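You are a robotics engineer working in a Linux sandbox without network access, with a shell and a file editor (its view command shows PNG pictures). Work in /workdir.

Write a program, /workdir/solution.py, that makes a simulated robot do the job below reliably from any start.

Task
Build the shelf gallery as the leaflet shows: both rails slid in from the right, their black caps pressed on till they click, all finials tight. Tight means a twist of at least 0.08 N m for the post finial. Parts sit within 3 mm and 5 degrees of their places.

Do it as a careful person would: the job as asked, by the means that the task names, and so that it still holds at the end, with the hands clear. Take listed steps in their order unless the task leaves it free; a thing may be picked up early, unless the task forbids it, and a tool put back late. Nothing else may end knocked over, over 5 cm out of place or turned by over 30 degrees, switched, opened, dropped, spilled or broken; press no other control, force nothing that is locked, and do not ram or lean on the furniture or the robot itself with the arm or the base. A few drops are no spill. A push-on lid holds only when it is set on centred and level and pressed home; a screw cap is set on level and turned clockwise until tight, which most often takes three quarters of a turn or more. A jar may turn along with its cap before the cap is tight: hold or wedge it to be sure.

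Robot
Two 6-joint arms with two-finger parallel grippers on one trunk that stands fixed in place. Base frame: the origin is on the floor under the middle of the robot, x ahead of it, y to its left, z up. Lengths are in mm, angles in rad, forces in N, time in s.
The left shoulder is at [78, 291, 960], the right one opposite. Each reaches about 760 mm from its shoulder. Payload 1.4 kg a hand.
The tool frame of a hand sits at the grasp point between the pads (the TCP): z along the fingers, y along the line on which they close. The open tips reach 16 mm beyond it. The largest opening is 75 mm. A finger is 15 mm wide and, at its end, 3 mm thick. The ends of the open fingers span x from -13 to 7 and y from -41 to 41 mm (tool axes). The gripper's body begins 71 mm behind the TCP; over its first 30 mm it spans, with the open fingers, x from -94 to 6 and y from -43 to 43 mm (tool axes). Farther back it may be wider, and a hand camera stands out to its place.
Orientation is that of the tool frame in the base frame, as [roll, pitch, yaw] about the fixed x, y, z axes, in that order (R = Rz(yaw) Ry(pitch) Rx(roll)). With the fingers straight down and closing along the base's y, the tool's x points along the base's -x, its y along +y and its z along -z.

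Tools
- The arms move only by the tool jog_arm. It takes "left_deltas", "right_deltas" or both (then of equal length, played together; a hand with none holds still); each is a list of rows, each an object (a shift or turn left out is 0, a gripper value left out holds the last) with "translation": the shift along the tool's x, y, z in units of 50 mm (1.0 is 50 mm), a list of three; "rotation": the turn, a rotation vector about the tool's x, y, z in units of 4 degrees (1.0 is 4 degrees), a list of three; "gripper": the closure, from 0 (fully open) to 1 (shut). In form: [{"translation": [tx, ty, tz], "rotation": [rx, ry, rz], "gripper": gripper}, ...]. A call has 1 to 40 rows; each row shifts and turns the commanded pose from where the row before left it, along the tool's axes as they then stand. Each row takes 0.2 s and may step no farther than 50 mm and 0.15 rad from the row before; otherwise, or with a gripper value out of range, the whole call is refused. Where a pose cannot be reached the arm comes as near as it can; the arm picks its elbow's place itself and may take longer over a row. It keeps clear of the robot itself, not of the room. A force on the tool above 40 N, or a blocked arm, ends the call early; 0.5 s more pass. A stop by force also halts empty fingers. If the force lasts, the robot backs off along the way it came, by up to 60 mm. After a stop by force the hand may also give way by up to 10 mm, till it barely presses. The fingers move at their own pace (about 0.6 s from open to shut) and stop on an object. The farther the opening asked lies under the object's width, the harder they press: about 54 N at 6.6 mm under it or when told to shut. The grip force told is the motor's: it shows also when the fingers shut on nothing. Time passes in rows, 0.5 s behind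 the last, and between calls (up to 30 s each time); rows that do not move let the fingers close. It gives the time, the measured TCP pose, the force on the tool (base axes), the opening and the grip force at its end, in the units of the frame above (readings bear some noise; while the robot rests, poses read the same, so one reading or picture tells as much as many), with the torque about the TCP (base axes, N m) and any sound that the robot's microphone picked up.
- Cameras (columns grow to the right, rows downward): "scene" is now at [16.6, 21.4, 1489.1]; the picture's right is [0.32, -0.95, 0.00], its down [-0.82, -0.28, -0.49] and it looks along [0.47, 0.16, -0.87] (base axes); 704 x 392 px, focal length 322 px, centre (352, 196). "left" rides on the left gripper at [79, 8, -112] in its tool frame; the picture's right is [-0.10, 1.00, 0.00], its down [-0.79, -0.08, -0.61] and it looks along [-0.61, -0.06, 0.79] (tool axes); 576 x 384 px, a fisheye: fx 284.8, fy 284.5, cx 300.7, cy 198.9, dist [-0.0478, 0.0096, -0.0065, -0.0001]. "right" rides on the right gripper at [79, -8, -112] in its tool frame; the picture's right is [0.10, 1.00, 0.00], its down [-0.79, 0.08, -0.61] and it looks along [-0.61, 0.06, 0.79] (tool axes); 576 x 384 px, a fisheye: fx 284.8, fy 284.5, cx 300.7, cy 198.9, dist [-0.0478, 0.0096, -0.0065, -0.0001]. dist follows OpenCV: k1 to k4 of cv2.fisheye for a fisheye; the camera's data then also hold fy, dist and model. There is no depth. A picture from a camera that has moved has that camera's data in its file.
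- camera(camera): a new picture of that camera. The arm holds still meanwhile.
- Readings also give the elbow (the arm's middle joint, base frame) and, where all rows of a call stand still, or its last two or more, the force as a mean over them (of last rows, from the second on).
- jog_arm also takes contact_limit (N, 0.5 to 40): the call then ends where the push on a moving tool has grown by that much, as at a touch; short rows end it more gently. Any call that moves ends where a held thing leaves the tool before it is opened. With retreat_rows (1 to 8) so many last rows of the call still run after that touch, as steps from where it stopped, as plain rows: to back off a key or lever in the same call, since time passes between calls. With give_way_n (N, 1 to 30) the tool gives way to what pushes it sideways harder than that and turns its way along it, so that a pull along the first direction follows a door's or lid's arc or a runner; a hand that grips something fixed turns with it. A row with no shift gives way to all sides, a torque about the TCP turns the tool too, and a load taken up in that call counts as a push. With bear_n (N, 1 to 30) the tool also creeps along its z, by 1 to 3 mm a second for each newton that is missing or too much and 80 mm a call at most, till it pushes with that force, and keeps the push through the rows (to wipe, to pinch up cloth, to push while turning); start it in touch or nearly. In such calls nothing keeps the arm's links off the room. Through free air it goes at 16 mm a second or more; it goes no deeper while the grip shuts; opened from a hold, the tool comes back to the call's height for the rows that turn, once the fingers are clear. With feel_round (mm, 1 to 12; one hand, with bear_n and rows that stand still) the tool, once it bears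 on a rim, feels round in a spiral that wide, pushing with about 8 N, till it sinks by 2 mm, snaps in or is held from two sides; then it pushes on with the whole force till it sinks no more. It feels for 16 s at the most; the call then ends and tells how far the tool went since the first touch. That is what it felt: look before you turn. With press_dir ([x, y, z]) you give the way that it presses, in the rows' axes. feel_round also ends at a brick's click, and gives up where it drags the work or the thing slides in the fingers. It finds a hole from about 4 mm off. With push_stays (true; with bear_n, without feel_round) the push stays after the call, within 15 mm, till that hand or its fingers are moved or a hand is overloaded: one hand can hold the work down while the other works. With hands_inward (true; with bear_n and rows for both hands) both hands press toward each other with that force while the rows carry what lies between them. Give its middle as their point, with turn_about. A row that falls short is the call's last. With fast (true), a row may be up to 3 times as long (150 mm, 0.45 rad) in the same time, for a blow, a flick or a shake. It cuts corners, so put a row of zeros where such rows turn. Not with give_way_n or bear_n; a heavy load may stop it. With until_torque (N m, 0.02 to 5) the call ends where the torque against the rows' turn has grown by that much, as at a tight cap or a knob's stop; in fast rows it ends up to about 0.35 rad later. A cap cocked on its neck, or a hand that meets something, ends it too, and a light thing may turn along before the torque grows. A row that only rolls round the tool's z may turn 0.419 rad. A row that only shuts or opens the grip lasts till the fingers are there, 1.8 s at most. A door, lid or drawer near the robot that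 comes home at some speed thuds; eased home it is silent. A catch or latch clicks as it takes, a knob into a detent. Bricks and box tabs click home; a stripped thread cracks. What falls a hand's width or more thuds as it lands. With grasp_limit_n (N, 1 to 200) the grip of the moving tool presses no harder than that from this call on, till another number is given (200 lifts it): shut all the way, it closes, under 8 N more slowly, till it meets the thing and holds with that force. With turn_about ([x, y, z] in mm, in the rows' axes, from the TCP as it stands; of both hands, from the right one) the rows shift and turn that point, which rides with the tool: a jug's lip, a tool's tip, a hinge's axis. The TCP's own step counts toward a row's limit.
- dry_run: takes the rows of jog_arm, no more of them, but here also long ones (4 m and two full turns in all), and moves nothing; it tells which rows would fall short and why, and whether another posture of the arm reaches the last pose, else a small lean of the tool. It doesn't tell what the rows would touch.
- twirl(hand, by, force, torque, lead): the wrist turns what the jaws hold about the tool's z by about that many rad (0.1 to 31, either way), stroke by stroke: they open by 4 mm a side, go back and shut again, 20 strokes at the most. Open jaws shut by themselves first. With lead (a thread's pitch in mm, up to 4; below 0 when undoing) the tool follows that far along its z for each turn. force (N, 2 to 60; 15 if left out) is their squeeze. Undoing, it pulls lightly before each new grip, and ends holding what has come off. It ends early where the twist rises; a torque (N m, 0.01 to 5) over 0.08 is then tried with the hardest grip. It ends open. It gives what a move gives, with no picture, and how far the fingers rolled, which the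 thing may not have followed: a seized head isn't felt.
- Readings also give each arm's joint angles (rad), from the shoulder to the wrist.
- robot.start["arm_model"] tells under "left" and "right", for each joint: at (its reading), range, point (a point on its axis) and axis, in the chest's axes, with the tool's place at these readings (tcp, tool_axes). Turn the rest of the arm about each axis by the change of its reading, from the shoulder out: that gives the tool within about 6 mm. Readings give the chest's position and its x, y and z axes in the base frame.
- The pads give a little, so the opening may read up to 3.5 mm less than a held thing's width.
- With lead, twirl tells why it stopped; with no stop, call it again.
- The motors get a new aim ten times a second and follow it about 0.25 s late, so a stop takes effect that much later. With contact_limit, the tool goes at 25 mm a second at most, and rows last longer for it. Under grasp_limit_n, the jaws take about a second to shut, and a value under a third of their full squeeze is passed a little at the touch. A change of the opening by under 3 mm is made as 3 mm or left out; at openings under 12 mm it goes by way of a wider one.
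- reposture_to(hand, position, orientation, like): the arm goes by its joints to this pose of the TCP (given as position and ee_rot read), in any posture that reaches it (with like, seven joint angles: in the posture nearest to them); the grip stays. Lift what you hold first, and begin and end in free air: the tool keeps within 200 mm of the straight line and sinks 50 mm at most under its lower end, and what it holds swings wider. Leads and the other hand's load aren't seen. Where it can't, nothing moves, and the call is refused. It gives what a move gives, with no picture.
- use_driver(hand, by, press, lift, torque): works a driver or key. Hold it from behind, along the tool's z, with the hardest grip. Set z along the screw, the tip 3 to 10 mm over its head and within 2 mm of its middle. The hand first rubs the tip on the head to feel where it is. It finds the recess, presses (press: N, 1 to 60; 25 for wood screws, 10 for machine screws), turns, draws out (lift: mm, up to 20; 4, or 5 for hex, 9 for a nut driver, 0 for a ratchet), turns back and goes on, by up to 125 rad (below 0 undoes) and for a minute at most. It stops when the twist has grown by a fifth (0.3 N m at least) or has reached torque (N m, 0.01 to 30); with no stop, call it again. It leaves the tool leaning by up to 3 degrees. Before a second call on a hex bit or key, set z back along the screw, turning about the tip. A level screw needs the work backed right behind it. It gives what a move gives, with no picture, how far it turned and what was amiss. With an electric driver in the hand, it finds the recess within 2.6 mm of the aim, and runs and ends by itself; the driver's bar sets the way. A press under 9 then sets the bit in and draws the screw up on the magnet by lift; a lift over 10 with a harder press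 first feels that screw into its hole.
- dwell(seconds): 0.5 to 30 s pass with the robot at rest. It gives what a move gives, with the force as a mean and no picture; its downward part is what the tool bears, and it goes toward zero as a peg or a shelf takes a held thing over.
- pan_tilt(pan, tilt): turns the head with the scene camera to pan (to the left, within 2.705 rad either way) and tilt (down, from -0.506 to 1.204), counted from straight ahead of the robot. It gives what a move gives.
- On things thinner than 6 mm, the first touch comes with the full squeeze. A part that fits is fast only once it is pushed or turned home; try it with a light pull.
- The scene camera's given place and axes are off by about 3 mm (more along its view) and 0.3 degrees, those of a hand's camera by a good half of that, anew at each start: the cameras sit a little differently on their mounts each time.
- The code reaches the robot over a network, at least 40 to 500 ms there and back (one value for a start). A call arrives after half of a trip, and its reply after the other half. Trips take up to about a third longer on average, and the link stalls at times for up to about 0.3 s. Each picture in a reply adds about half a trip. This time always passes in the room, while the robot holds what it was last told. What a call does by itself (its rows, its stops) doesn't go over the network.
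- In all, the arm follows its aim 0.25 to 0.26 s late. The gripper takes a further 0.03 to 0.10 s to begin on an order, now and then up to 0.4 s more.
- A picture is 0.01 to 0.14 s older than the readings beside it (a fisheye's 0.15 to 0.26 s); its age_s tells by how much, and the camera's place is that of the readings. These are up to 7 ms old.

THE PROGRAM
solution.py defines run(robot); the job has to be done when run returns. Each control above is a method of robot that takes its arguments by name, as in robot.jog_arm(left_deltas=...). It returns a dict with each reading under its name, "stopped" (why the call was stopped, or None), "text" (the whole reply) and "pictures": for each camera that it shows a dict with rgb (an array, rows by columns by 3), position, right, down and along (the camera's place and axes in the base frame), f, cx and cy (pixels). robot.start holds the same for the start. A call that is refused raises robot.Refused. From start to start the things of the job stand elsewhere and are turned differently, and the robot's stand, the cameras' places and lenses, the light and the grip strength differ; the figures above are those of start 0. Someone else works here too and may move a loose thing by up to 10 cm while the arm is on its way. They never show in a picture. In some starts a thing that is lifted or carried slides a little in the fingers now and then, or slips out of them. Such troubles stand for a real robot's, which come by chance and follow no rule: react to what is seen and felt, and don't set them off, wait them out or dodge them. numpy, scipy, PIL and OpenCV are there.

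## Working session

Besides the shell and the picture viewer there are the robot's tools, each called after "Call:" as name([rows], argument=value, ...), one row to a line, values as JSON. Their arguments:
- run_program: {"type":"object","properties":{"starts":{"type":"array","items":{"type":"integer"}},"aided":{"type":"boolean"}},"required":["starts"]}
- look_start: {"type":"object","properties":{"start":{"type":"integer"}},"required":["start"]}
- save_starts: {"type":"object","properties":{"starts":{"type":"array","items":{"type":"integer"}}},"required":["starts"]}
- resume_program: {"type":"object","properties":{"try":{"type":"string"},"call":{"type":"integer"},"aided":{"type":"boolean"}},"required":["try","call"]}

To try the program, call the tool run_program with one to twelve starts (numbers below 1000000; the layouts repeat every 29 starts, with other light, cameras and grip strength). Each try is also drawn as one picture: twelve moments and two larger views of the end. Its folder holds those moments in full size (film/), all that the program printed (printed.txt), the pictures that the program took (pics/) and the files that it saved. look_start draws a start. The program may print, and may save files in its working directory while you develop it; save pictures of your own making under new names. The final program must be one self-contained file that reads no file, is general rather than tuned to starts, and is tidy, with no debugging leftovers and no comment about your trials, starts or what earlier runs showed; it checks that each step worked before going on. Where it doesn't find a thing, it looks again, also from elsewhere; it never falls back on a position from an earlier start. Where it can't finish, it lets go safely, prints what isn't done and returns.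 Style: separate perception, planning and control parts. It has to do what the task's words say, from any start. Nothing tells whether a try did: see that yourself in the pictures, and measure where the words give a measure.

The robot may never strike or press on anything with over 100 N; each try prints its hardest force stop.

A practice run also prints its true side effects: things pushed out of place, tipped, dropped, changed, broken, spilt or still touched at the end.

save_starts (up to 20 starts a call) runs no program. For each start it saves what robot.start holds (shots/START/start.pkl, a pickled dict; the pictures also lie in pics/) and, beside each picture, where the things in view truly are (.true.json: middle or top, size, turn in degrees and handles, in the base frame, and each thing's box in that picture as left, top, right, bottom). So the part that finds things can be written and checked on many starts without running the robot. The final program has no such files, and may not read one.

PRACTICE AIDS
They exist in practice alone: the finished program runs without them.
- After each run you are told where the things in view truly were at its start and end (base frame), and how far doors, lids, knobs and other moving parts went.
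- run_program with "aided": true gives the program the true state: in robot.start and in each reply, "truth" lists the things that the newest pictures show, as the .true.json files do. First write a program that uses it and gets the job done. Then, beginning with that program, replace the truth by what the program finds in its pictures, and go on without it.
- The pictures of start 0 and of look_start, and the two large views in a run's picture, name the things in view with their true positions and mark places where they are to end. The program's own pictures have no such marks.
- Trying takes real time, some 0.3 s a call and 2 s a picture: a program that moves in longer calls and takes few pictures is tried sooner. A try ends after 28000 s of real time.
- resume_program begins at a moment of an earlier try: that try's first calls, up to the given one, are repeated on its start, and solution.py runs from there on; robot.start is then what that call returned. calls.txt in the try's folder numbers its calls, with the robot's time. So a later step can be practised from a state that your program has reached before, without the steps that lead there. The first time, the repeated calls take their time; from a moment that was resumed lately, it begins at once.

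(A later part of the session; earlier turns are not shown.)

```bash
cd /workdir && cat src/fitting.py x/util.py x/e8.py
```

```text
# ----------------------------------------------------------------------------
# Control: fitting each kind of part
# ----------------------------------------------------------------------------
CAP_FORCES = (6, 11, 14, 17, 20, 23)


def post_seat(socket):
    return pose(p=SOCKETS[socket] - UP * TENON)


def rail_seat(level):
    return pose(rot_y(-math.pi / 2), SOCKETS[-1] + vec(POST_WIDTH / 2 + RAIL_HEAD, 0, POST_HOLES[level] - TENON))


def cap_seat(level):
    return along(rail_seat(level), RAIL_LENGTH - CAP_DEPTH)


def finial_seat(socket):
    return along(post_seat(socket), POST_TOP)


def along(T, distance):
    return T @ pose(p=UP * distance)


def spun(seat):
    return [seat @ pose(rot_z(a)) for a in np.radians(ALL_ROUND)]


class Fitter(Handler):
    """Seats are poses in the board's frame; a `frame` is the board's pose as one arm finds it."""

    def fit_post(self, post, socket):
        """The tenon's corner goes in first, is drawn into the socket's corner, and the post is then set upright."""
        frame = self.board.pose
        arm = self.fetch(post, lambda room: rate_grasps(room, GRASPS[POST], [frame @ post_seat(socket)]))
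        seat = self.best_spin(arm, [post_seat(socket) @ pose(rot_z(a)) for a in (0, math.pi)], 40 * UP)

        def tool(corner, tilt, inset, height):
            R = rot_exp(np.cross(UP, unit(corner)) * math.radians(tilt))
            return frame @ seat @ pose(R, corner * (6.1 - inset) + UP * (TENON + height) - R @ corner * 5.7) @ inverse(post.local)

        corners = vec((1, 1, 0), (1, -1, 0), (-1, 1, 0), (-1, -1, 0))
        stages = [np.array([tool(c, 8, 3.5, height) for c in corners]) for height in (0, 25)]
        corner = corners[rate_tools(self.room(arm, alone=True), stages, arm.gap, 0.0).argmin()]
        self.travel(arm, tool(corner, 8, 3.5, 25))
        arm.settle(tool(corner, 8, 3.5, 9), 1.5, 2, pace=0.25)
        frame = self.gauge(arm, apply(frame @ seat, [UP * (TENON + h) for h in (2, 14, 35)]), UP, 1.4)
        arm.settle(tool(corner, 8, 3.5, 3), 1.0, 4)
        inward = (frame @ seat)[:3, :3] @ unit(corner)
        foot = apply(frame @ seat, UP * TENON)
        arm.press(Push(tool(corner, 8, 3.5, -1), -3 * UP, foot), Push(tool(corner, 8, 0, -3), 3 * inward - 3 * UP, foot),
                  Push(tool(corner, 0, 0.4, -8), inward - 3 * UP, foot), Push(tool(corner, 0, 0.4, -TENON), -10 * UP, foot))
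        print('   post', d6(frame @ seat, post.pose))
        if (inverse(frame @ seat) @ post.pose)[2, 3] > 9:
            raise Setback("the post did not go into its socket")
        self.let_go(arm, POST_WIDTH + FINGER_ROOM, seat)

    def fit_rail(self, rail, level):
        """The hand threads the rail through the first posts, lets go, and pushes it home by its head."""
        frame, before_post = self.board.pose, RAIL_LENGTH - RAIL_HEAD
        stages = [along(rail_seat(level), -d) for d in (before_post + 10, 205)]
        arm = self.fetch(rail, lambda room: rate_grasps(room, GRASPS[RAIL], [frame @ T for T in stages]))
        seat = along(self.best_spin(arm, spun(stages[0]), -160 * frame[:3, 0]), before_post + 10)

        def tool(out):
            return frame @ along(seat, -out) @ inverse(rail.local)

        self.travel(arm, tool(before_post + 30))
        arm.settle(tool(before_post + 14), 1.5, 2, pace=0.25)
        frame = self.gauge(arm, apply(frame @ seat, [UP * (RAIL_HEAD - d) for d in (2, 14, 40)]), frame[:3, 0])
        outs = np.arange(110.0, 215.0, 3.0)
        tools = np.array([tool(out) for out in outs])
        free = (self.room(arm, alone=True).hand_clearance(tools, 26.0) > 8) & (joint_margin(arm.model.rough_joints(tools)) > 0.03)
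        last = outs[free.argmax()] if free.any() else outs[-1]
        self.make_way(arm, [tool(out) for out in np.linspace(before_post, last, 6)])
        arm.settle(tool(before_post + 4), 1.0, 4)
        for out in [before_post - d for d in (16, 96, 176) if before_post - d > last] + [last]:
            self.slide(arm, tool(out))
        out = (inverse(rail.pose) @ frame @ seat)[2, 3]
        self.let_go(arm, 26.0, along(seat, -out))
        pushes = self.poise(arm, rail, level, [out] + [d for d in (179, 99, 19) if d < out - 10] + [0], 6.0)
        for push in pushes[1:]:
            self.slide(arm, push.tool)
        arm.press(pushes[-1].times(4))
        print('   home', d6(pushes[-1].tool, arm.pose), 'lag %.1f' % ((pushes[-1].tool - arm.pose)[:3, 3] @ pushes[-1].wrench[:3]), arm.force)
        rail.local = seat
        self.withdraw(arm, pushes[-1])

    def slide(self, arm, T):
        """Pushes a rail in a straight line till the tool is at T; where it sticks, feels round for the way on."""
        way = unit(T[:3, 3] - arm.pose[:3, 3])
        steps = np.linspace(0, 1, int(pose_gap(arm.pose, T)[0] / 25) + 2)[1:]
        arm.glide([arm.aim_for(arm.joints_for(blend(arm.pose, T, t)), Push(T, 0.4 * way).wrench) for t in steps], 0.25)
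        print('   slide', d6(T, arm.pose), 'lag %.1f' % ((T - arm.pose)[:3, 3] @ way), arm.force)
        if (T - arm.pose)[:3, 3] @ way > 9:
            arm.feel(Push(shifted(T, -8 * way), way), 6.0)
            arm.press(Push(T, way))
        if (T - arm.pose)[:3, 3] @ way > 9:
            raise Setback("the rail does not slide")

    def poise(self, arm, rail, level, outs, force):
        """Brings the shut fingertips behind a rail's head. Returns pushes of 1 N on it, with the rail so far out."""
        seat = self.board.pose @ rail_seat(level)
        heads = [apply(seat, -UP * out) - UP * out / 80 for out in [outs[0] + 12] + outs]
        tools = plan_prod(self.room(arm, [rail], alone=True), heads, seat[:3, 2], force)
        if tools is None:
            raise Setback("no way to push on the rail's head")
        self.make_way(arm, tools)
        self.travel(arm, plan_standoff(self.room(arm, alone=True), tools[0], 0.0), 0.0)
        believed = self.board.pose
        local = self.gauge(arm, np.array(heads[1:2])) @ inverse(believed)
        arm.settle(local @ tools[0], 1.0, 4, pace=0.25)
        return [Push(local @ T, seat[:3, 2], apply(local, head)) for T, head in zip(tools[1:], heads[1:])]

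    def withdraw(self, arm, push):
        arm.relax()
        arm.move(shifted(arm.pose, -12 * push.wrench[:3]), 0.3)
        arm.move(plan_standoff(self.room(arm), arm.pose, arm.gap), 0.3)

    def fit_cap(self, cap, rail, level):
        """One hand slips the cap over the rail's tip and presses, while the other backs the rail's head."""
        frame = self.board.pose
        way = -frame[:3, 0]
        stages = [frame @ along(cap_seat(level), d) for d in (0, CAP_DEPTH + 20)]
        arm = self.fetch(cap, lambda room: rate_pressing(room, GRASPS[CAP], stages, -CAP_FORCES[2] * way))
        seat = self.best_spin(arm, spun(cap_seat(level)), (CAP_DEPTH + 20) * way)

        def tool(out):
            return frame @ along(seat, out) @ inverse(cap.local)

        def short_by():
            return (arm.pose - tool(0))[:3, 3] @ way

        self.travel(arm, tool(CAP_DEPTH + 20))
        arm.settle(tool(CAP_DEPTH + 9), 1.5, 2, pace=0.25)
        frame = self.gauge(arm, apply(frame @ seat, [UP * (CAP_DEPTH + d) + side for d in (1, 8) for side in ring(3, 0, 3)]), way)
        backer = self.other(arm)
        backing, = self.poise(backer, rail, level, [0], CAP_FORCES[2])
        backer.press(backing.times(3))
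        print('   backing', d6(backing.tool, backer.pose), backing.tool[:3, 2], backer.force)
        arm.settle(tool(CAP_DEPTH + 3), 0.6, 6)
        arm.press(Push(tool(6), -0.3 * way), pace=0.1)
        print('   slipped on', d6(tool(0), arm.pose), 'out %.1f' % short_by(), arm.force)
        if short_by() > CAP_DEPTH - 5:
            arm.feel(Push(tool(CAP_DEPTH - 3), -way), 5.0)
            arm.press(Push(tool(3), -way))
            print('   felt on', d6(tool(0), arm.pose), 'out %.1f' % short_by(), arm.force)
        if short_by() > CAP_DEPTH - 5:
            raise Setback("the cap does not go over the rail's tip")
        pressing = Push(tool(0), -way, apply(frame @ seat, UP * CAP_DEPTH))
        for force in CAP_FORCES:
            reply = self.press_both({backer: backing.times(force + 3), arm: pressing.times(force)})
            print('   pressed', force, reply.get('heard'), '%.1f' % short_by(), d6(backing.tool, backer.pose))
            if 'snap' in reply['text'] or pose_gap(backer.pose, backing.tool)[0] > 10:
                break
        for share in (0.6, 0.3, 0):
            self.press_both({backer: backing.times(share * force + 3), arm: pressing.times(share * force)})
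        self.let_go(arm, 30.0, seat)
        self.withdraw(backer, backing)

import pickle,os,sys,time,traceback
np.set_printoptions(precision=1,suppress=True,linewidth=200)
KINDS_={k.name:k for k in (BOARD,HOLDER,RAIL_REST,CAP_REST,RAIL,POST,FINIAL,CAP)}
class Counting:
    def __init__(s,robot): s.r=robot; s.start=robot.start; s.n=0; s.pics=0; s.Refused=robot.Refused; s.t=0
    def __getattr__(s,k):
        f=getattr(s.r,k)
        def g(**kw):
            s.n+=1; s.pics+=k=='camera'; r=f(**kw); s.t=r.get('time',s.t)
            for l in r['text'].split('\n'):
                if any(w in l for w in ('click','thud','crack','heard','sound')) or (r.get('stopped') and 'stopped' in l): print(f'   [{s.n}] {l}')
            return r
        return g
def save_state(b,name):
    idx={t:k for k,t in enumerate(b.things)}
    th=[(t.kind.name,t.local,t.stance and t.stance.name,None if t.parent is None else (idx[t.parent] if t.parent in idx else t.parent.side)) for t in b.things]
    extra={k:v for k,v in b.__dict__.items() if k=='fitted'}
    if 'fitted' in extra: extra['fitted']={k:idx[v] for k,v in b.fitted.items()}
    pickle.dump(dict(things=th,area=b.area,cl=b.clutter.__dict__,n=b.robot.n,extra=extra,arms={s:dict(x=a.model.x,mount=a.model.mount,aim=a.aim,bias=a.bias,tint=a.table_tint) for s,a in b.arms.items()}),open(name,'wb'))
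    print('checkpoint',name,'call',b.robot.n)
def load_state(b,name):
    d=pickle.load(open(name,'rb')); K=KINDS_
    b.things=[Thing(K[n],T,next((s for s in K[n].stances if s.name==st),None)) for n,T,st,_ in d['things']]
    for t,(_,_,_,p) in zip(b.things,d['things']):
        if p is not None: t.parent=b.things[p] if isinstance(p,int) else b.arms[p]
        if isinstance(p,str): b.arms[p].held=t
    b.board=b.things[0]; b.area=d['area']; b.clutter=Clutter.__new__(Clutter); b.clutter.__dict__.update(d['cl'])
    if 'fitted' in d.get('extra',{}): b.fitted={k:b.things[v] for k,v in d['extra']['fitted'].items()}
    if hasattr(b,'robot'): b.robot.n=d.get('n',0)
    for s,a in b.arms.items():
        e=d['arms'][s]; a.model.set(e['x']); a.model.mount=e['mount']; a.model.calibrated=True; a.aim=e['aim']; a.bias=e['bias']; a.note(a.reply); a.table_tint=e['tint']
def d6(A,B):
    x=untwist(inverse(A)@B); return np.concatenate([x[:3],np.degrees(x[3:])])
def crop_(v,from_base,p,bodies,half=55,size=400,occ=()):
    c=apply(from_base,p); uv=v.lens.project(c); s=size/(2*half*285/np.linalg.norm(c))
    A=np.array([[-s,0,size/2+s*uv[0]],[0,-s,size/2+s*uv[1]]])
    im=cv2.warpAffine(np.clip(v.picture.rgb*1.2,0,255).astype('u1'),A,(size,size),flags=cv2.INTER_CUBIC)
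    for k,(sh,T) in enumerate(bodies):
        if np.linalg.norm(apply(T,sh.middle)-p)>sh.radius+half*1.5: continue
        m=EdgeMatches(v.picture,sh,from_base@T,[(a,from_base@t) for j,(a,t) in enumerate(list(bodies)+list(occ)) if j!=k],2.5,2.5)
        for q,w in zip(m.uv,m.pull(np.zeros(len(m.uv)),1.0)[1]): cv2.circle(im,tuple(np.round((A@[*q,1])*16).astype(int).tolist()),16,(0,255,255) if w>0.3 else (255,0,0),-1,cv2.LINE_AA,4)
    return im
_n=[0]
def savecrops(ims,name):
    from PIL import Image
    _n[0]+=1; Image.fromarray(np.hstack(ims)).save(f'my_{_n[0]:03d}_{name}.jpg',quality=88); return _n[0]
def snap(b,view,p,name,half=55): return savecrops([crop_(view,view.from_base,p,[(t.shape,t.pose) for t in b.things],half,occ=view.occluders)],name)
def instrument(robot):
    init=Survey.__init__; look=Arm.look
    def look2(s,*a,**k):
        v=look(s,*a,**k); v.index=robot.pics; return v
    Arm.look=look2
    def init2(s,views,freedoms,things,*a,**k):
        init(s,views,freedoms,things,*a,**k); who=sys._getframe(1).f_code.co_name
        if who=='try_place': return
        f=freedoms[-1]; p=freedoms[0].pivot[:3,3] if len(freedoms)>1 else f.thing.middle
        n=savecrops([crop_(v,s._from_base(j,s.fit.x),p,[(t.shape,s.pose_of(t)) for t in s.believed],occ=v.occluders) for j,v in enumerate(views)],who+'_'+f.thing.kind.name.replace(' ','_'))
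        x=s.fit.x.reshape(-1,6)*[1,1,1,57.3,57.3,57.3]
        print(f'  [{robot.n}] #{n} {who}',' '.join('%s %.2f/%d %s'%(g.thing.kind.name,*s.support(g.thing),x[j]) for j,g in enumerate(freedoms)),'cams',*[np.round(np.linalg.norm(r[:3]),1) for r in x[len(freedoms):]])
        T=list(s.believed)
        pickle.dump(dict(views=[(v.index,v.model.side,v.q,v.gap,v.picture.tint,[T_ for _,T_ in v.occluders],v.model.x,v.model.mount) for v in views],things=[(t.kind.name,s.believed[t],T.index(t.parent) if t.parent in s.believed else None) for t in T],freedoms=[(T.index(g.thing),g.spread,g.pivot) for g in freedoms],args=(a,k)),open(f'sv_{n:03d}.pkl','wb'))
    Survey.__init__=init2
    swing=Arm.swing
    def swing2(s,P,*a,**k):
        swing(s,P,*a,**k); e=np.degrees(s.q-P[-1])
        if np.abs(e).max()>2.5: print(f'  [{robot.n}] OFF',s.side,e,'goal',np.degrees(P[-1]),s.force,s.reply['text'][:300])
    Arm.swing=swing2
def begin(robot,cls,state=None):
    robot=Counting(robot); instrument(robot); b=cls(robot)
    if robot.start.get('time',0)>1: load_state(b,state)
    return b,robot.start.get('time',0)>1

def run(robot):
    b,resumed=begin(robot,Fitter,'/workdir/runs/021_start27/s5.pkl'); board=b.board; robot=b.robot
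    try:
        arm=b.arms['right']; f=arm.held; seat=pickle.load(open('/workdir/runs/021_start27/seat.pkl','rb')); S=board.pose@seat
        tool=lambda h,a=0: S@pose(rot_z(a),UP*h)@inverse(f.local)
        tq=lambda a: np.array(a.reply[a.side+'_torque'])*100
        def height():
            o=b.other(arm); pts=apply(S,[UP*h for h in (2,10,20)])
            V=b.watch(o,pts,[f],np.diag([9.,9,0]),vec(1,0,0),.5)
            par=f.parent; f.attach(None)
            s=Survey(V or [b.look(o)],[b.board_about(pts[0]),Freedom(f,(2,2,4),(4,4,1))],b.things,(12,6,3.5,2.5)); print('   height',d6(s.pose_of(board)@seat,s.pose_of(f))); f.attach(par)
        arm.press(Push(tool(5),-2*UP,apply(S,UP*8)),pace=.15); print(d6(S,f.pose),arm.force,tq(arm))
        height()
        for a in (-15,-30,-45,-60):
            a=math.radians(a)
            if joint_margin(arm.model.joints(tool(5,a)))<0.03: print('limit'); break
            arm.press(Push(tool(5,a),-2*UP,apply(S,UP*8)),pace=.4); print(d6(S,f.pose),arm.force,tq(arm))
        height()
        b.let_go(arm,40,along(seat,5.5)); height()
        def vert(h,yaw): return pose(tool_down(math.radians(yaw),0),apply(S,UP*(h+4.5+16)))
        yaw=40
        b.travel(arm,vert(40,yaw),40); fr=b.gauge(arm,apply(S,[UP*10])); S=fr@seat
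        arm.settle(vert(25,yaw),1.5,2); arm.settle(vert(4,yaw),0.8,5,pace=.25); print(np.degrees(arm.q))
        for k in range(5):
            r=robot.twirl(hand='right',by=6.28,force=12,lead=1.0)
            arm.aim=None; arm.note(r); print(r['text'].split('\n')[:2],[l for l in r['text'].split('\n') if 'roll' in l], arm.pose[:3,3]-S[:3,3],tq(arm))
            height()
            if k==0: print(r['text'])
    except Exception: traceback.print_exc(file=sys.stdout)
```

```bash
cd /workdir && cat src/room.py src/grasp.py
```

```text
# ----------------------------------------------------------------------------
# Planning: clearances, and routes between postures
# ----------------------------------------------------------------------------
def beads_along(*heights_and_radii):
    """Balls (x, y, z, radius) on a part's axis, which stand in for it in clearance checks."""
    return np.array([(0, 0, z, r) for z, r in heights_and_radii], float)


BEADS = {POST: beads_along((7, 7.5), (19, 14), *[(z, 11) for z in (31, 43, 55, 67, 79)], (91, 5)),
         FINIAL: beads_along((7, 11), (22.6, 9.2)),
         CAP: beads_along((7, 8), (17, 8)),
         RAIL: beads_along((4, 8), *[(z, 4.5) for z in np.arange(15, RAIL_LENGTH, 8)])}
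FINGER_SOLIDS = FINGERS[1].solids + FINGER_ROOTS[1].solids
CAMERA_BODY = Solid([(x, y, z) for x, z in ((96, -100), (110, -118), (76, -145), (62, -126)) for y in (-30, 30)])
HAND_SOLIDS = [box((-94, 8), (-48, 48), (-125, -66)), box((-84, -4), (-40, 40), (-200, -125)),
               box((0, 80), (-22, 22), (-150, -112)), CAMERA_BODY]
HAND_SHAPE = Shape("black", HAND_SOLIDS)
FINGER_PROBES = np.array([(x, y, z) for z, back, thick in ((16, -4.4, 3), (8, -9.5, 4), (0, -15, 5.4), (-11, -24.4, 7.2),
                                                           (-24, -31, 13), (-37, -38, 18), (-50, -60, 25))
                          for x in (7, back) for y in (0, thick)])
HAND_PROBES = np.vstack([s.corners for s in HAND_SOLIDS] +
                        [[(x, y, -66) for x in (-94, -60, -26, 8) for y in (-48, -16, 16, 48)]])
HAND_BEADS = vec((-65, 0, -95, 58), (-20, 0, -95, 58), (40, 0, -130, 30), (86, 0, -122, 38))
LINK_RADIUS = 50.0
ROBOT_BLOCKS = [(pose(p=vec(40, 0, 815)), vec(123, 453, 33)), (pose(p=vec(0, 0, 1200)), vec(50, 50, 360))] + \
               [(pose(p=base - 35 * UP), vec(52, 52, 80)) for base in ARM_BASE.values()]


def carried(T, points):
    """Points (k, 3) under each of the poses (n, 4, 4)."""
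    return points @ T[..., :3, :3].swapaxes(-1, -2) + T[..., None, :3, 3]


def placed_beads(T, beads):
    points = carried(T, beads[:, :3])
    return np.concatenate([points, np.broadcast_to(beads[:, 3:], points.shape[:-1] + (1,))], -1)


def bead_gap(a, b):
    """Least distance between the balls a (n, k, 4) and the balls b (m, 4), for each n."""
    square = (a[..., :3] ** 2).sum(-1)[..., None] + (b[:, :3] ** 2).sum(-1) - 2 * a[..., :3] @ b[:, :3].T
    return (np.sqrt(np.maximum(square, 0)) - a[..., 3:] - b[:, 3]).min((1, 2), initial=1e3)


def link_beads(side, q):
    """Balls along the forearm and the wrist, for postures (n, 6)."""
    def limb(length, angle):
        return length * np.column_stack([np.sin(angle) * np.cos(q[:, 0]), np.sin(angle) * np.sin(q[:, 0]), np.cos(angle)])
    elbow = ARM_BASE[side] + limb(SHOULDER_OUT, math.pi / 2 + 0 * q[:, 0]) + limb(UPPER_ARM, q[:, 1])
    wrist = elbow + limb(math.hypot(*FOREARM), q[:, 1] + q[:, 2] - math.atan2(FOREARM[2], FOREARM[0]))
    centre = wrist + limb(WRIST_DROP, q[:, 1:4].sum(1))
    points = np.stack([elbow + t * (wrist - elbow) for t in (0, 0.25, 0.5, 0.75, 1)] + [centre], 1)
    return np.concatenate([points, np.full(points.shape[:2] + (1,), LINK_RADIUS)], -1)


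class Room:
    """What one arm has to keep clear of: things, clutter, the table, the robot and, if given, the other arm."""

    TIP_LEEWAY = 4.0

    def __init__(self, model, things, clutter, other=None):
        self.model, self.clutter = model, clutter
        self.blocks = list(ROBOT_BLOCKS)
        beads = [np.zeros((0, 4))]
        for thing in things:
            if thing.kind in BEADS:
                beads.append(placed_beads(thing.pose, BEADS[thing.kind]))
            else:
                self.blocks += [(thing.pose @ pose(p=s.middle), np.ptp(s.corners, axis=0) / 2) for s in thing.shape.solids]
        self.other = np.zeros((0, 4))
        if other is not None:
            fingers = [(x, s * (other.gap / 2 + y), z, r) for s in (1, -1)
                       for x, y, z, r in ((0, 2, 8, 10), (-8, 3, -10, 18), (-20, 10, -42, 32))]
            self.other = np.vstack([placed_beads(other.pose, np.vstack([HAND_BEADS, fingers])),
                                    link_beads(other.side, other.q[None] + other.model.offsets)[0]])
        self.beads = np.vstack(beads + [self.other])

    def above_ground(self, points):
        """Distance of points from the table, the clutter, the fixtures and the robot's stand."""
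        gap = points[..., 2] - self.clutter.height(points[..., :2])
        for T, half in self.blocks:
            out = np.abs(apply(inverse(T), points)) - half
            gap = np.minimum(gap, np.linalg.norm(np.maximum(out, 0), axis=-1) + np.minimum(out.max(-1), 0))
        return gap

    def hand_clearance(self, tools, gap):
        """Room around the hand at tool poses (n, 4, 4); the fingertips count as a little farther off the ground."""
        probes = np.vstack([FINGER_PROBES * vec(1, s, 1) + vec(0, s * gap / 2, 0) for s in (1, -1)] + [HAND_PROBES])
        clear = (self.above_ground(carried(tools, probes)) + self.TIP_LEEWAY * (probes[:, 2] > 4)).min(1)
        at = tools[:, :3, 3]
        near = self.beads[np.linalg.norm(self.beads[:, :3] - np.clip(self.beads[:, :3], at.min(0), at.max(0)), axis=1) < 280]
        local = (near[:, :3] - at[:, None]) @ tools[:, :3, :3]
        beyond = np.abs(local[..., 1]) - gap / 2
        folded = np.stack([local[..., 0], np.maximum(beyond, 0), local[..., 2]], -1)
        distance = np.min([s.distance(folded) for s in FINGER_SOLIDS], axis=0)
        distance = np.where(beyond < 0, np.hypot(distance, beyond), distance)
        distance = np.min([distance] + [s.distance(local) for s in HAND_SOLIDS], axis=0)
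        return np.minimum(clear, (distance - near[:, 3]).min(1, initial=1e3))

    def part_clearance(self, kind, poses):
        beads = placed_beads(poses, BEADS[kind])
        return np.minimum((self.above_ground(beads[..., :3]) - beads[..., 3]).min(1), bead_gap(beads, self.beads))

    def link_clearance(self, q):
        return bead_gap(link_beads(self.model.side, q + self.model.offsets), self.other)

    def other_clearance(self, tools):
        """Room between the other arm and this one, at tool poses (n, 4, 4)."""
        postures = np.nan_to_num(self.model.rough_joints(tools))
        return np.minimum(self.link_clearance(postures), bead_gap(placed_beads(tools, HAND_BEADS), self.other))

    def clearance(self, q, gap, held=None):
        """Room around the arm and what it holds, at postures (n, 6)."""
        tools = np.array([self.model.tool(one, 0.0) for one in q])
        clear = np.minimum(self.hand_clearance(tools, gap), self.link_clearance(q))
        return clear if held is None else np.minimum(clear, self.part_clearance(held.kind, tools @ held.local))


JOINT_LEVERS = vec(450, 450, 350, 220, 160, 130)
TRAVEL_CLEARANCE = 25.0


def joint_steps(waypoints, step):
    out = [waypoints[0]]
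    for a, b in zip(waypoints, waypoints[1:]):
        out += list(np.linspace(a, b, int(np.abs(b - a).max() / step) + 2)[1:])
    return np.array(out)


def postures_above(model, q):
    """Postures with the tool turned as at q, but higher and, where need be, nearer to the robot."""
    T = model.tool(q)
    found = []
    for rise in (25, 70, 130, 200):
        tools = np.array([shifted(T, rise * UP - back * heading(q[0])) for back in range(0, 200, 20)])
        postures = model.rough_joints(tools)
        found += list(postures[joint_margin(postures) > 0.04][:1])
    back = np.array([shifted(T, -d * T[:3, 2]) for d in (40, 100)])
    return found + [p for p in model.rough_joints(back) if joint_margin(p) > 0.04]


def hub_postures(model):
    tools = [pose(tool_down(bearing + turn, 0.25), ARM_BASE[model.side] + 370 * heading(bearing) + 20 * UP)
             for bearing in np.radians(np.arange(-60, 61, 30)) for turn in (-1.3, 0, 1.3)]
    return [q for q in model.rough_joints(np.array(tools)) if joint_margin(q) > 0.04]


def plan_route(room, start, goal, gap, held=None):
    """Waypoints (postures) of a short way from start to goal that keeps clear, or None."""
    nodes = np.array([start, goal] + postures_above(room.model, start) + postures_above(room.model, goal) +
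                     hub_postures(room.model))
    cost = np.linalg.norm((nodes[:, None] - nodes) * JOINT_LEVERS, axis=-1) + 30
    at_ends = room.clearance(nodes[:2], gap, held)
    checked = set()
    for _ in range(150):
        _, previous = dijkstra(cost, indices=0, return_predecessors=True)
        if previous[1] < 0:
            break
        chain = [1]
        while chain[0] != 0:
            chain.insert(0, previous[chain[0]])
        for edge in zip(chain, chain[1:]):
            if edge not in checked:
                path = joint_steps(nodes[list(edge)], 0.025)
                from_ends = np.linalg.norm((path[:, None] - nodes[:2]) * JOINT_LEVERS, axis=-1)
                needed = np.minimum((at_ends - 2.5 + 0.08 * from_ends).min(1), TRAVEL_CLEARANCE)
                if (room.clearance(path, gap, held) < needed).any():
                    cost[edge] = np.inf
                    break
                checked.add(edge)
        else:
            return list(nodes[chain[1:]])
    return None


def insight(eyes, focus):
    """What views from the eyes (..., 3) tell of a point's place, as information matrices."""
    sight = focus - eyes
    square = (sight ** 2).sum(-1)[..., None, None]
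    return (np.eye(3) - sight[..., :, None] * sight[..., None, :] / square) * 180 ** 2 / np.maximum(square, 150 ** 2)


def doubt(information, axis):
    """The error (about mm) that is left of a point's place, mainly across an axis."""
    weights = np.eye(3) - 0.8 * np.outer(axis, axis)
    return np.sqrt(np.einsum("ij,...ji", weights, np.linalg.inv(information + 0.03 * np.eye(3))) / 2)


def share_seen(eye, points, bodies):
    return (first_hit([(shape, shifted(T, -eye)) for shape, T in bodies], points - eye, 0.5)[0] >= 1).mean()


def plan_lookouts(room, present, points, bodies, known, axis):
    """Tool poses from which the camera, looking past the bodies, adds most to what is `known` of some points.

    Returns the best few, each with what will be known then."""
    model, focus = room.model, points.mean(0)
    bearing = math.atan2(*(focus - ARM_BASE[model.side])[1::-1])
    tools = [present]
    for turn, lean, aside in itertools.product(range(-120, 121, 15), (-15, 0, 15, 30, 45, 60), (-0.55, 0, 0.55)):
        R = tool_down(bearing + math.radians(turn), math.radians(lean))
        tools += [pose(R, focus - R @ (model.mount[:3, 3] + reach * unit(vec(ahead, aside, 1))))
                  for reach in (170, 210, 260, 320, 400) for ahead in (-0.16, -0.38)]
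    tools = np.array(tools)
    q = model.rough_joints(tools)
    seen = (focus - tools[:, :3, 3])[:, None] @ tools[:, :3, :3] - model.mount[:3, 3]
    ahead, aside = (seen[:, 0, k] / seen[:, 0, 2] for k in (0, 1))
    usable = (joint_margin(q) > 0.08) & (seen[:, 0, 2] > 0) & (np.abs(ahead + 0.27) < 0.17) & (np.abs(aside) < 0.7)
    tools, q = tools[usable], q[usable]
    eyes = (tools @ model.mount)[:, :3, 3]
    gains = insight(eyes, focus)
    extra = 1 + 0.2 * np.abs(aside[usable]) + 0.15 * (np.flatnonzero(usable) > 0) + 0.3 * ramp(joint_margin(q), 0.35, 0.1)
    cost = doubt(known + gains, axis) * extra
    cost[np.minimum(room.hand_clearance(tools, 75.0), room.link_clearance(q)) < 28] = np.inf
    found = []
    for k in np.argsort(cost)[:min(np.isfinite(cost).sum(), 120)]:
        then = known + gains[k] * share_seen(eyes[k], points, bodies) ** 3
        found.append((doubt(then, axis) * extra[k], tools[k], then))
    return [entry[1:] for entry in sorted(found, key=lambda entry: entry[0])[:6]]


# ----------------------------------------------------------------------------
# Planning: grasps, and chains of grasps that bring a part to its place
# ----------------------------------------------------------------------------
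class Grasps:
    """Tool poses in a part's frame: for each grasp, its copies under the part's symmetry."""

    def __init__(self, entries, spins):
        self.spins = np.radians(spins)
        self.tools = np.array([pose(rot_z(a)) for a in self.spins]) @ np.array([entry[0] for entry in entries])[:, None]
        self.widths, self.costs = (np.array([entry[k] for entry in entries]) for k in (1, 2))


def across(height, pitch, depth, spin=0):
    """The fingers close across the axis at `height`, with that point `depth` beyond the TCP."""
    return pose(tool_down(math.radians(spin), math.radians(pitch)), UP * height) @ pose(p=-UP * depth)


def astride(height, pitch, overlap):
    """Like `across`, with the fingertips reaching `overlap` past the axis where the pitch allows."""
    axis = across(height, pitch, 0)[2, :3]
    past = unit(UP - axis * axis[2])
    return across(height, pitch, np.clip(((FINGERTIPS @ past).max() - overlap) / max(past[2], 0.05), 6, 16))


def end_to_end(middle, depth, flip):
    return pose(tool_axes(vec(1, 0, 0), UP * flip), vec(-depth, 0, middle))


FINGERTIPS = np.array([(x, y, 16.0) for x in (-4.4, 6.5) for y in (-3, 3)])
ALL_ROUND = range(0, 360, 8)
GRASPS = {
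    POST: Grasps([(across(height, pitch, depth, spin), POST_WIDTH, cost) for spin in (0, 90) for pitch in range(-84, 85, 6)
                  for height, depth, cost in ((64, 0, 0.0), (76, 0, 0.3), (66, 8, 0.6), (80, 10, 2.0))], (0, 180)),
    FINIAL: Grasps([(across(8, pitch, depth), 20.4, cost) for pitch in range(-150, 151, 6)
                    for depth, cost in ((5, 0.0), (9.5, 0.5))] +
                   [(end_to_end(16, 9, flip), 31.8, 2.0) for flip in (1, -1)], ALL_ROUND),
    CAP: Grasps([(astride(height, pitch, 4.3), 15.2, cost) for pitch in range(-174, 181, 6)
                 for height, cost in ((11, 0.0), (14, 0.5))] +
                [(end_to_end(12, 10, flip), CAP_LENGTH, 2.0) for flip in (1, -1)], ALL_ROUND),
    RAIL: Grasps([(astride(height, side * pitch, overlap), 7.8, cost + extra) for side in (1, -1) for pitch in range(48, 133, 7)
                  for height, cost in ((150, 0.0), (176, 0.7), (120, 1.0)) for overlap, extra in ((10, 0), (4, 1))],
                 ALL_ROUND)}
FINGER_ROOM = 16.0
APPROACH = 35.0
HOP_COST = 4.0


def with_approach(tools):
    """Tool poses (..., 4, 4), those from which the fingers close in on them, and those a little above."""
    back, above = tools.copy(), tools.copy()
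    back[..., :3, 3] -= APPROACH * tools[..., :3, 2]
    above[..., 2, 3] += 20
    return [tools, back, above]


def rate_tools(room, stages, gap, reserve=1.0):
    """Cost of taking the tool through stages (each n poses); inf where less than the reserve of room is left."""
    margin = np.min([joint_margin(room.model.rough_joints(tools)) for tools in stages], axis=0)
    cost = np.full(len(margin), np.inf)
    index, clear = np.flatnonzero(margin > 0.025 * reserve), np.inf
    for tools in stages:
        if len(index):
            clear = np.minimum(clear, room.hand_clearance(tools[index], gap))
            index, clear = index[clear > 3 * reserve], clear[clear > 3 * reserve]
    if len(index):
        axes = stages[0][index, :3, :3]
        cost[index] = (4 * ramp(margin[index], 0.3, 0) ** 2 + 4 * ramp(clear, 12, 3) ** 2 +
                       1.5 * (1 + axes[:, 2, 2]) + 4 * axes[:, 2, 1] ** 2)
    return cost


def rate_grasps(room, grasps, poses, stages=with_approach):
    """Cost of each grasp's copies, for a part that passes through the poses."""
    cost = np.full(grasps.tools.shape[:2], np.inf)
    tools = poses[0] @ grasps.tools
    for width in np.unique(grasps.widths):
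        mask = (grasps.widths == width)[:, None] & (tools[..., 2, 2] < -0.1)
        passed = stages(tools[mask]) + [T @ grasps.tools[mask] for T in poses[1:]]
        cost[mask] = rate_tools(room, passed, width + FINGER_ROOM)
    return cost


class Hop:
    """One arm takes a part with the tool at `grasp` in the part's frame, and brings the part to `target`."""

    def __init__(self, side, grasp, width, target, stance, cost):
        self.side, self.grasp, self.width, self.target, self.stance, self.cost = side, grasp, width, target, stance, cost


def plan_hop(rooms, thing, goal_costs, resting_places):
    """The first hop of the cheapest chain to the goal, or None.

    `goal_costs` holds each arm's costs of the grasps there; `resting_places()` yields (pose, stance) pairs."""
    grasps = GRASPS[thing.kind]
    here = {side: rate_grasps(room, grasps, [thing.pose]) for side, room in rooms.items()}
    nowhere = np.full(grasps.tools.shape[:2], np.inf)
    places = [(thing.pose, thing.stance), (None, None)]
    costs = [[here[side].min(1) for side in rooms], [goal_costs.get(side, nowhere).min(1) for side in rooms]]
    if np.min(np.sum(costs, axis=0) + grasps.costs) > 1.5 * HOP_COST:
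        for T, stance in resting_places():
            places.append((T, stance))
            costs.append([rate_grasps(room, grasps, [T]).min(1) for room in rooms.values()])
    costs = np.array(costs) + grasps.costs / 2
    edges = np.array([(one + costs).min((1, 2)) for one in costs]) + HOP_COST
    edges[:, 2:] += [1.5 * (stance.name == "upright" and thing.kind is POST) for _, stance in places[2:]]
    total, following = dijkstra(edges.T, indices=1, return_predecessors=True)
    if not np.isfinite(total[0]):
        return None
    arm, grasp = np.unravel_index((costs[0] + costs[following[0]]).argmin(), costs[0].shape)
    side = list(rooms)[arm]
    return Hop(side, grasps.tools[grasp, here[side][grasp].argmin()], grasps.widths[grasp], *places[following[0]], total[0])


STAGING_AIMS = [(370, 0), (330, 170), (330, -170), (450, 330), (450, -330)]


def resting_places(thing, things, clutter, area):
    """Poses in which a part may be set down, free on the table or on the rail rest, near a few handy spots."""
    others = [t for t in things if t is not thing]
    room = Room(None, others, clutter)
    xy = np.stack(np.meshgrid(np.arange(max(area[0][0] + 55, 250), 620, 12.0), np.arange(-480, 480, 12.0)), -1).reshape(-1, 2)
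    ground = ground_height([t for t in others if t.kind is RAIL_REST], xy)
    free = np.linalg.norm(xy[:, None] - room.beads[:, :2], axis=-1).min(1, initial=100.0)
    for radius in (90, 75, 60, 45, 30, 15):
        around = xy[:, None] + ring(radius, 0, 16)[:, :2]
        uneven = np.maximum(ground_height(others, around), clutter.height(around)) != ground[:, None]
        free[uneven.any(1)] = np.minimum(free, radius - 15)[uneven.any(1)]
    free[ground_height(others, xy) != ground] = 0
    for aim in STAGING_AIMS:
        k = (np.linalg.norm(xy - aim, axis=1) - 3 * np.minimum(free, 70) + 1e4 * (free < 25)).argmin()
        for stance in thing.kind.stances:
            for turn in np.radians(np.arange(0, 360, 30)) if stance.name == "lying" or thing.kind is POST else [0.0]:
                for local in stance.poses[:2 if thing.kind is POST and stance.name == "lying" else 1]:
                    T = pose(rot_z(turn), vec(*xy[k], ground[k])) @ local
                    if not stance.on_table and room.part_clearance(thing.kind, shifted(T, 12 * UP)[None])[0] > 6:
                        yield T, stance


def plan_standoff(room, T, gap):
    """A pose straight back from the tool pose T, if possible with the fingers well clear of everything."""
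    tools = np.array([shifted(T, -d * T[:3, 2]) for d in np.arange(APPROACH - 10, 101, 10)])
    clear = np.where(joint_margin(room.model.rough_joints(tools)) > 0.03, room.hand_clearance(tools, gap), -1e3)
    return tools[np.minimum(clear, TRAVEL_CLEARANCE).argmax()]


def give_under(model, tools, point, force):
    """How far (rad) the softest joint gives when the tool exerts a force at a point."""
    gives = []
    for q in model.rough_joints(tools):
        _, origins, axes = arm_chain(model.side, q + model.offsets)
        gives.append(np.abs((np.cross(axes, point - origins) @ force / 1000) / JOINT_STIFFNESS).max())
    return np.array(gives)


def rate_pressing(room, grasps, poses, force):
    """Like `rate_grasps`, for a part that is to be pressed on with a force at the first of the poses."""
    cost = rate_grasps(room, grasps, poses)
    for grasp in np.flatnonzero(np.isfinite(cost.min(1))):
        tool = poses[0] @ grasps.tools[grasp, cost[grasp].argmin()]
        cost[grasp] += 8 * give_under(room.model, tool[None], poses[0][:3, 3], force)[0]
    return cost


def plan_prod(room, points, way, force):
    """Tool poses with the shut fingertips behind each of the points, to push along `way`, or None."""
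    axes = np.array([tool_down(math.radians(yaw), math.radians(lean)) @ rot_z(math.radians(spin))
                     for yaw in range(0, 360, 12) for lean in range(0, 76, 12) for spin in range(0, 360, 45)])
    axes = axes[axes[:, :, 2] @ way > -0.1]
    tips = FINGERTIPS @ axes.swapaxes(1, 2)
    reach = tips.mean(1) + np.outer((tips @ way).max(1) - tips.mean(1) @ way, way)
    stages = [np.array([pose(R, point - r) for R, r in zip(axes, reach)]) for point in points]
    cost = rate_tools(room, stages + with_approach(stages[0])[1:], 0.0)
    usable = np.isfinite(cost)
    cost[usable] += 25 * give_under(room.model, stages[-1][usable], points[-1], force * way) - 2 * axes[usable, :, 2] @ way
    return [tools[cost.argmin()] for tools in stages] if usable.any() else None
```

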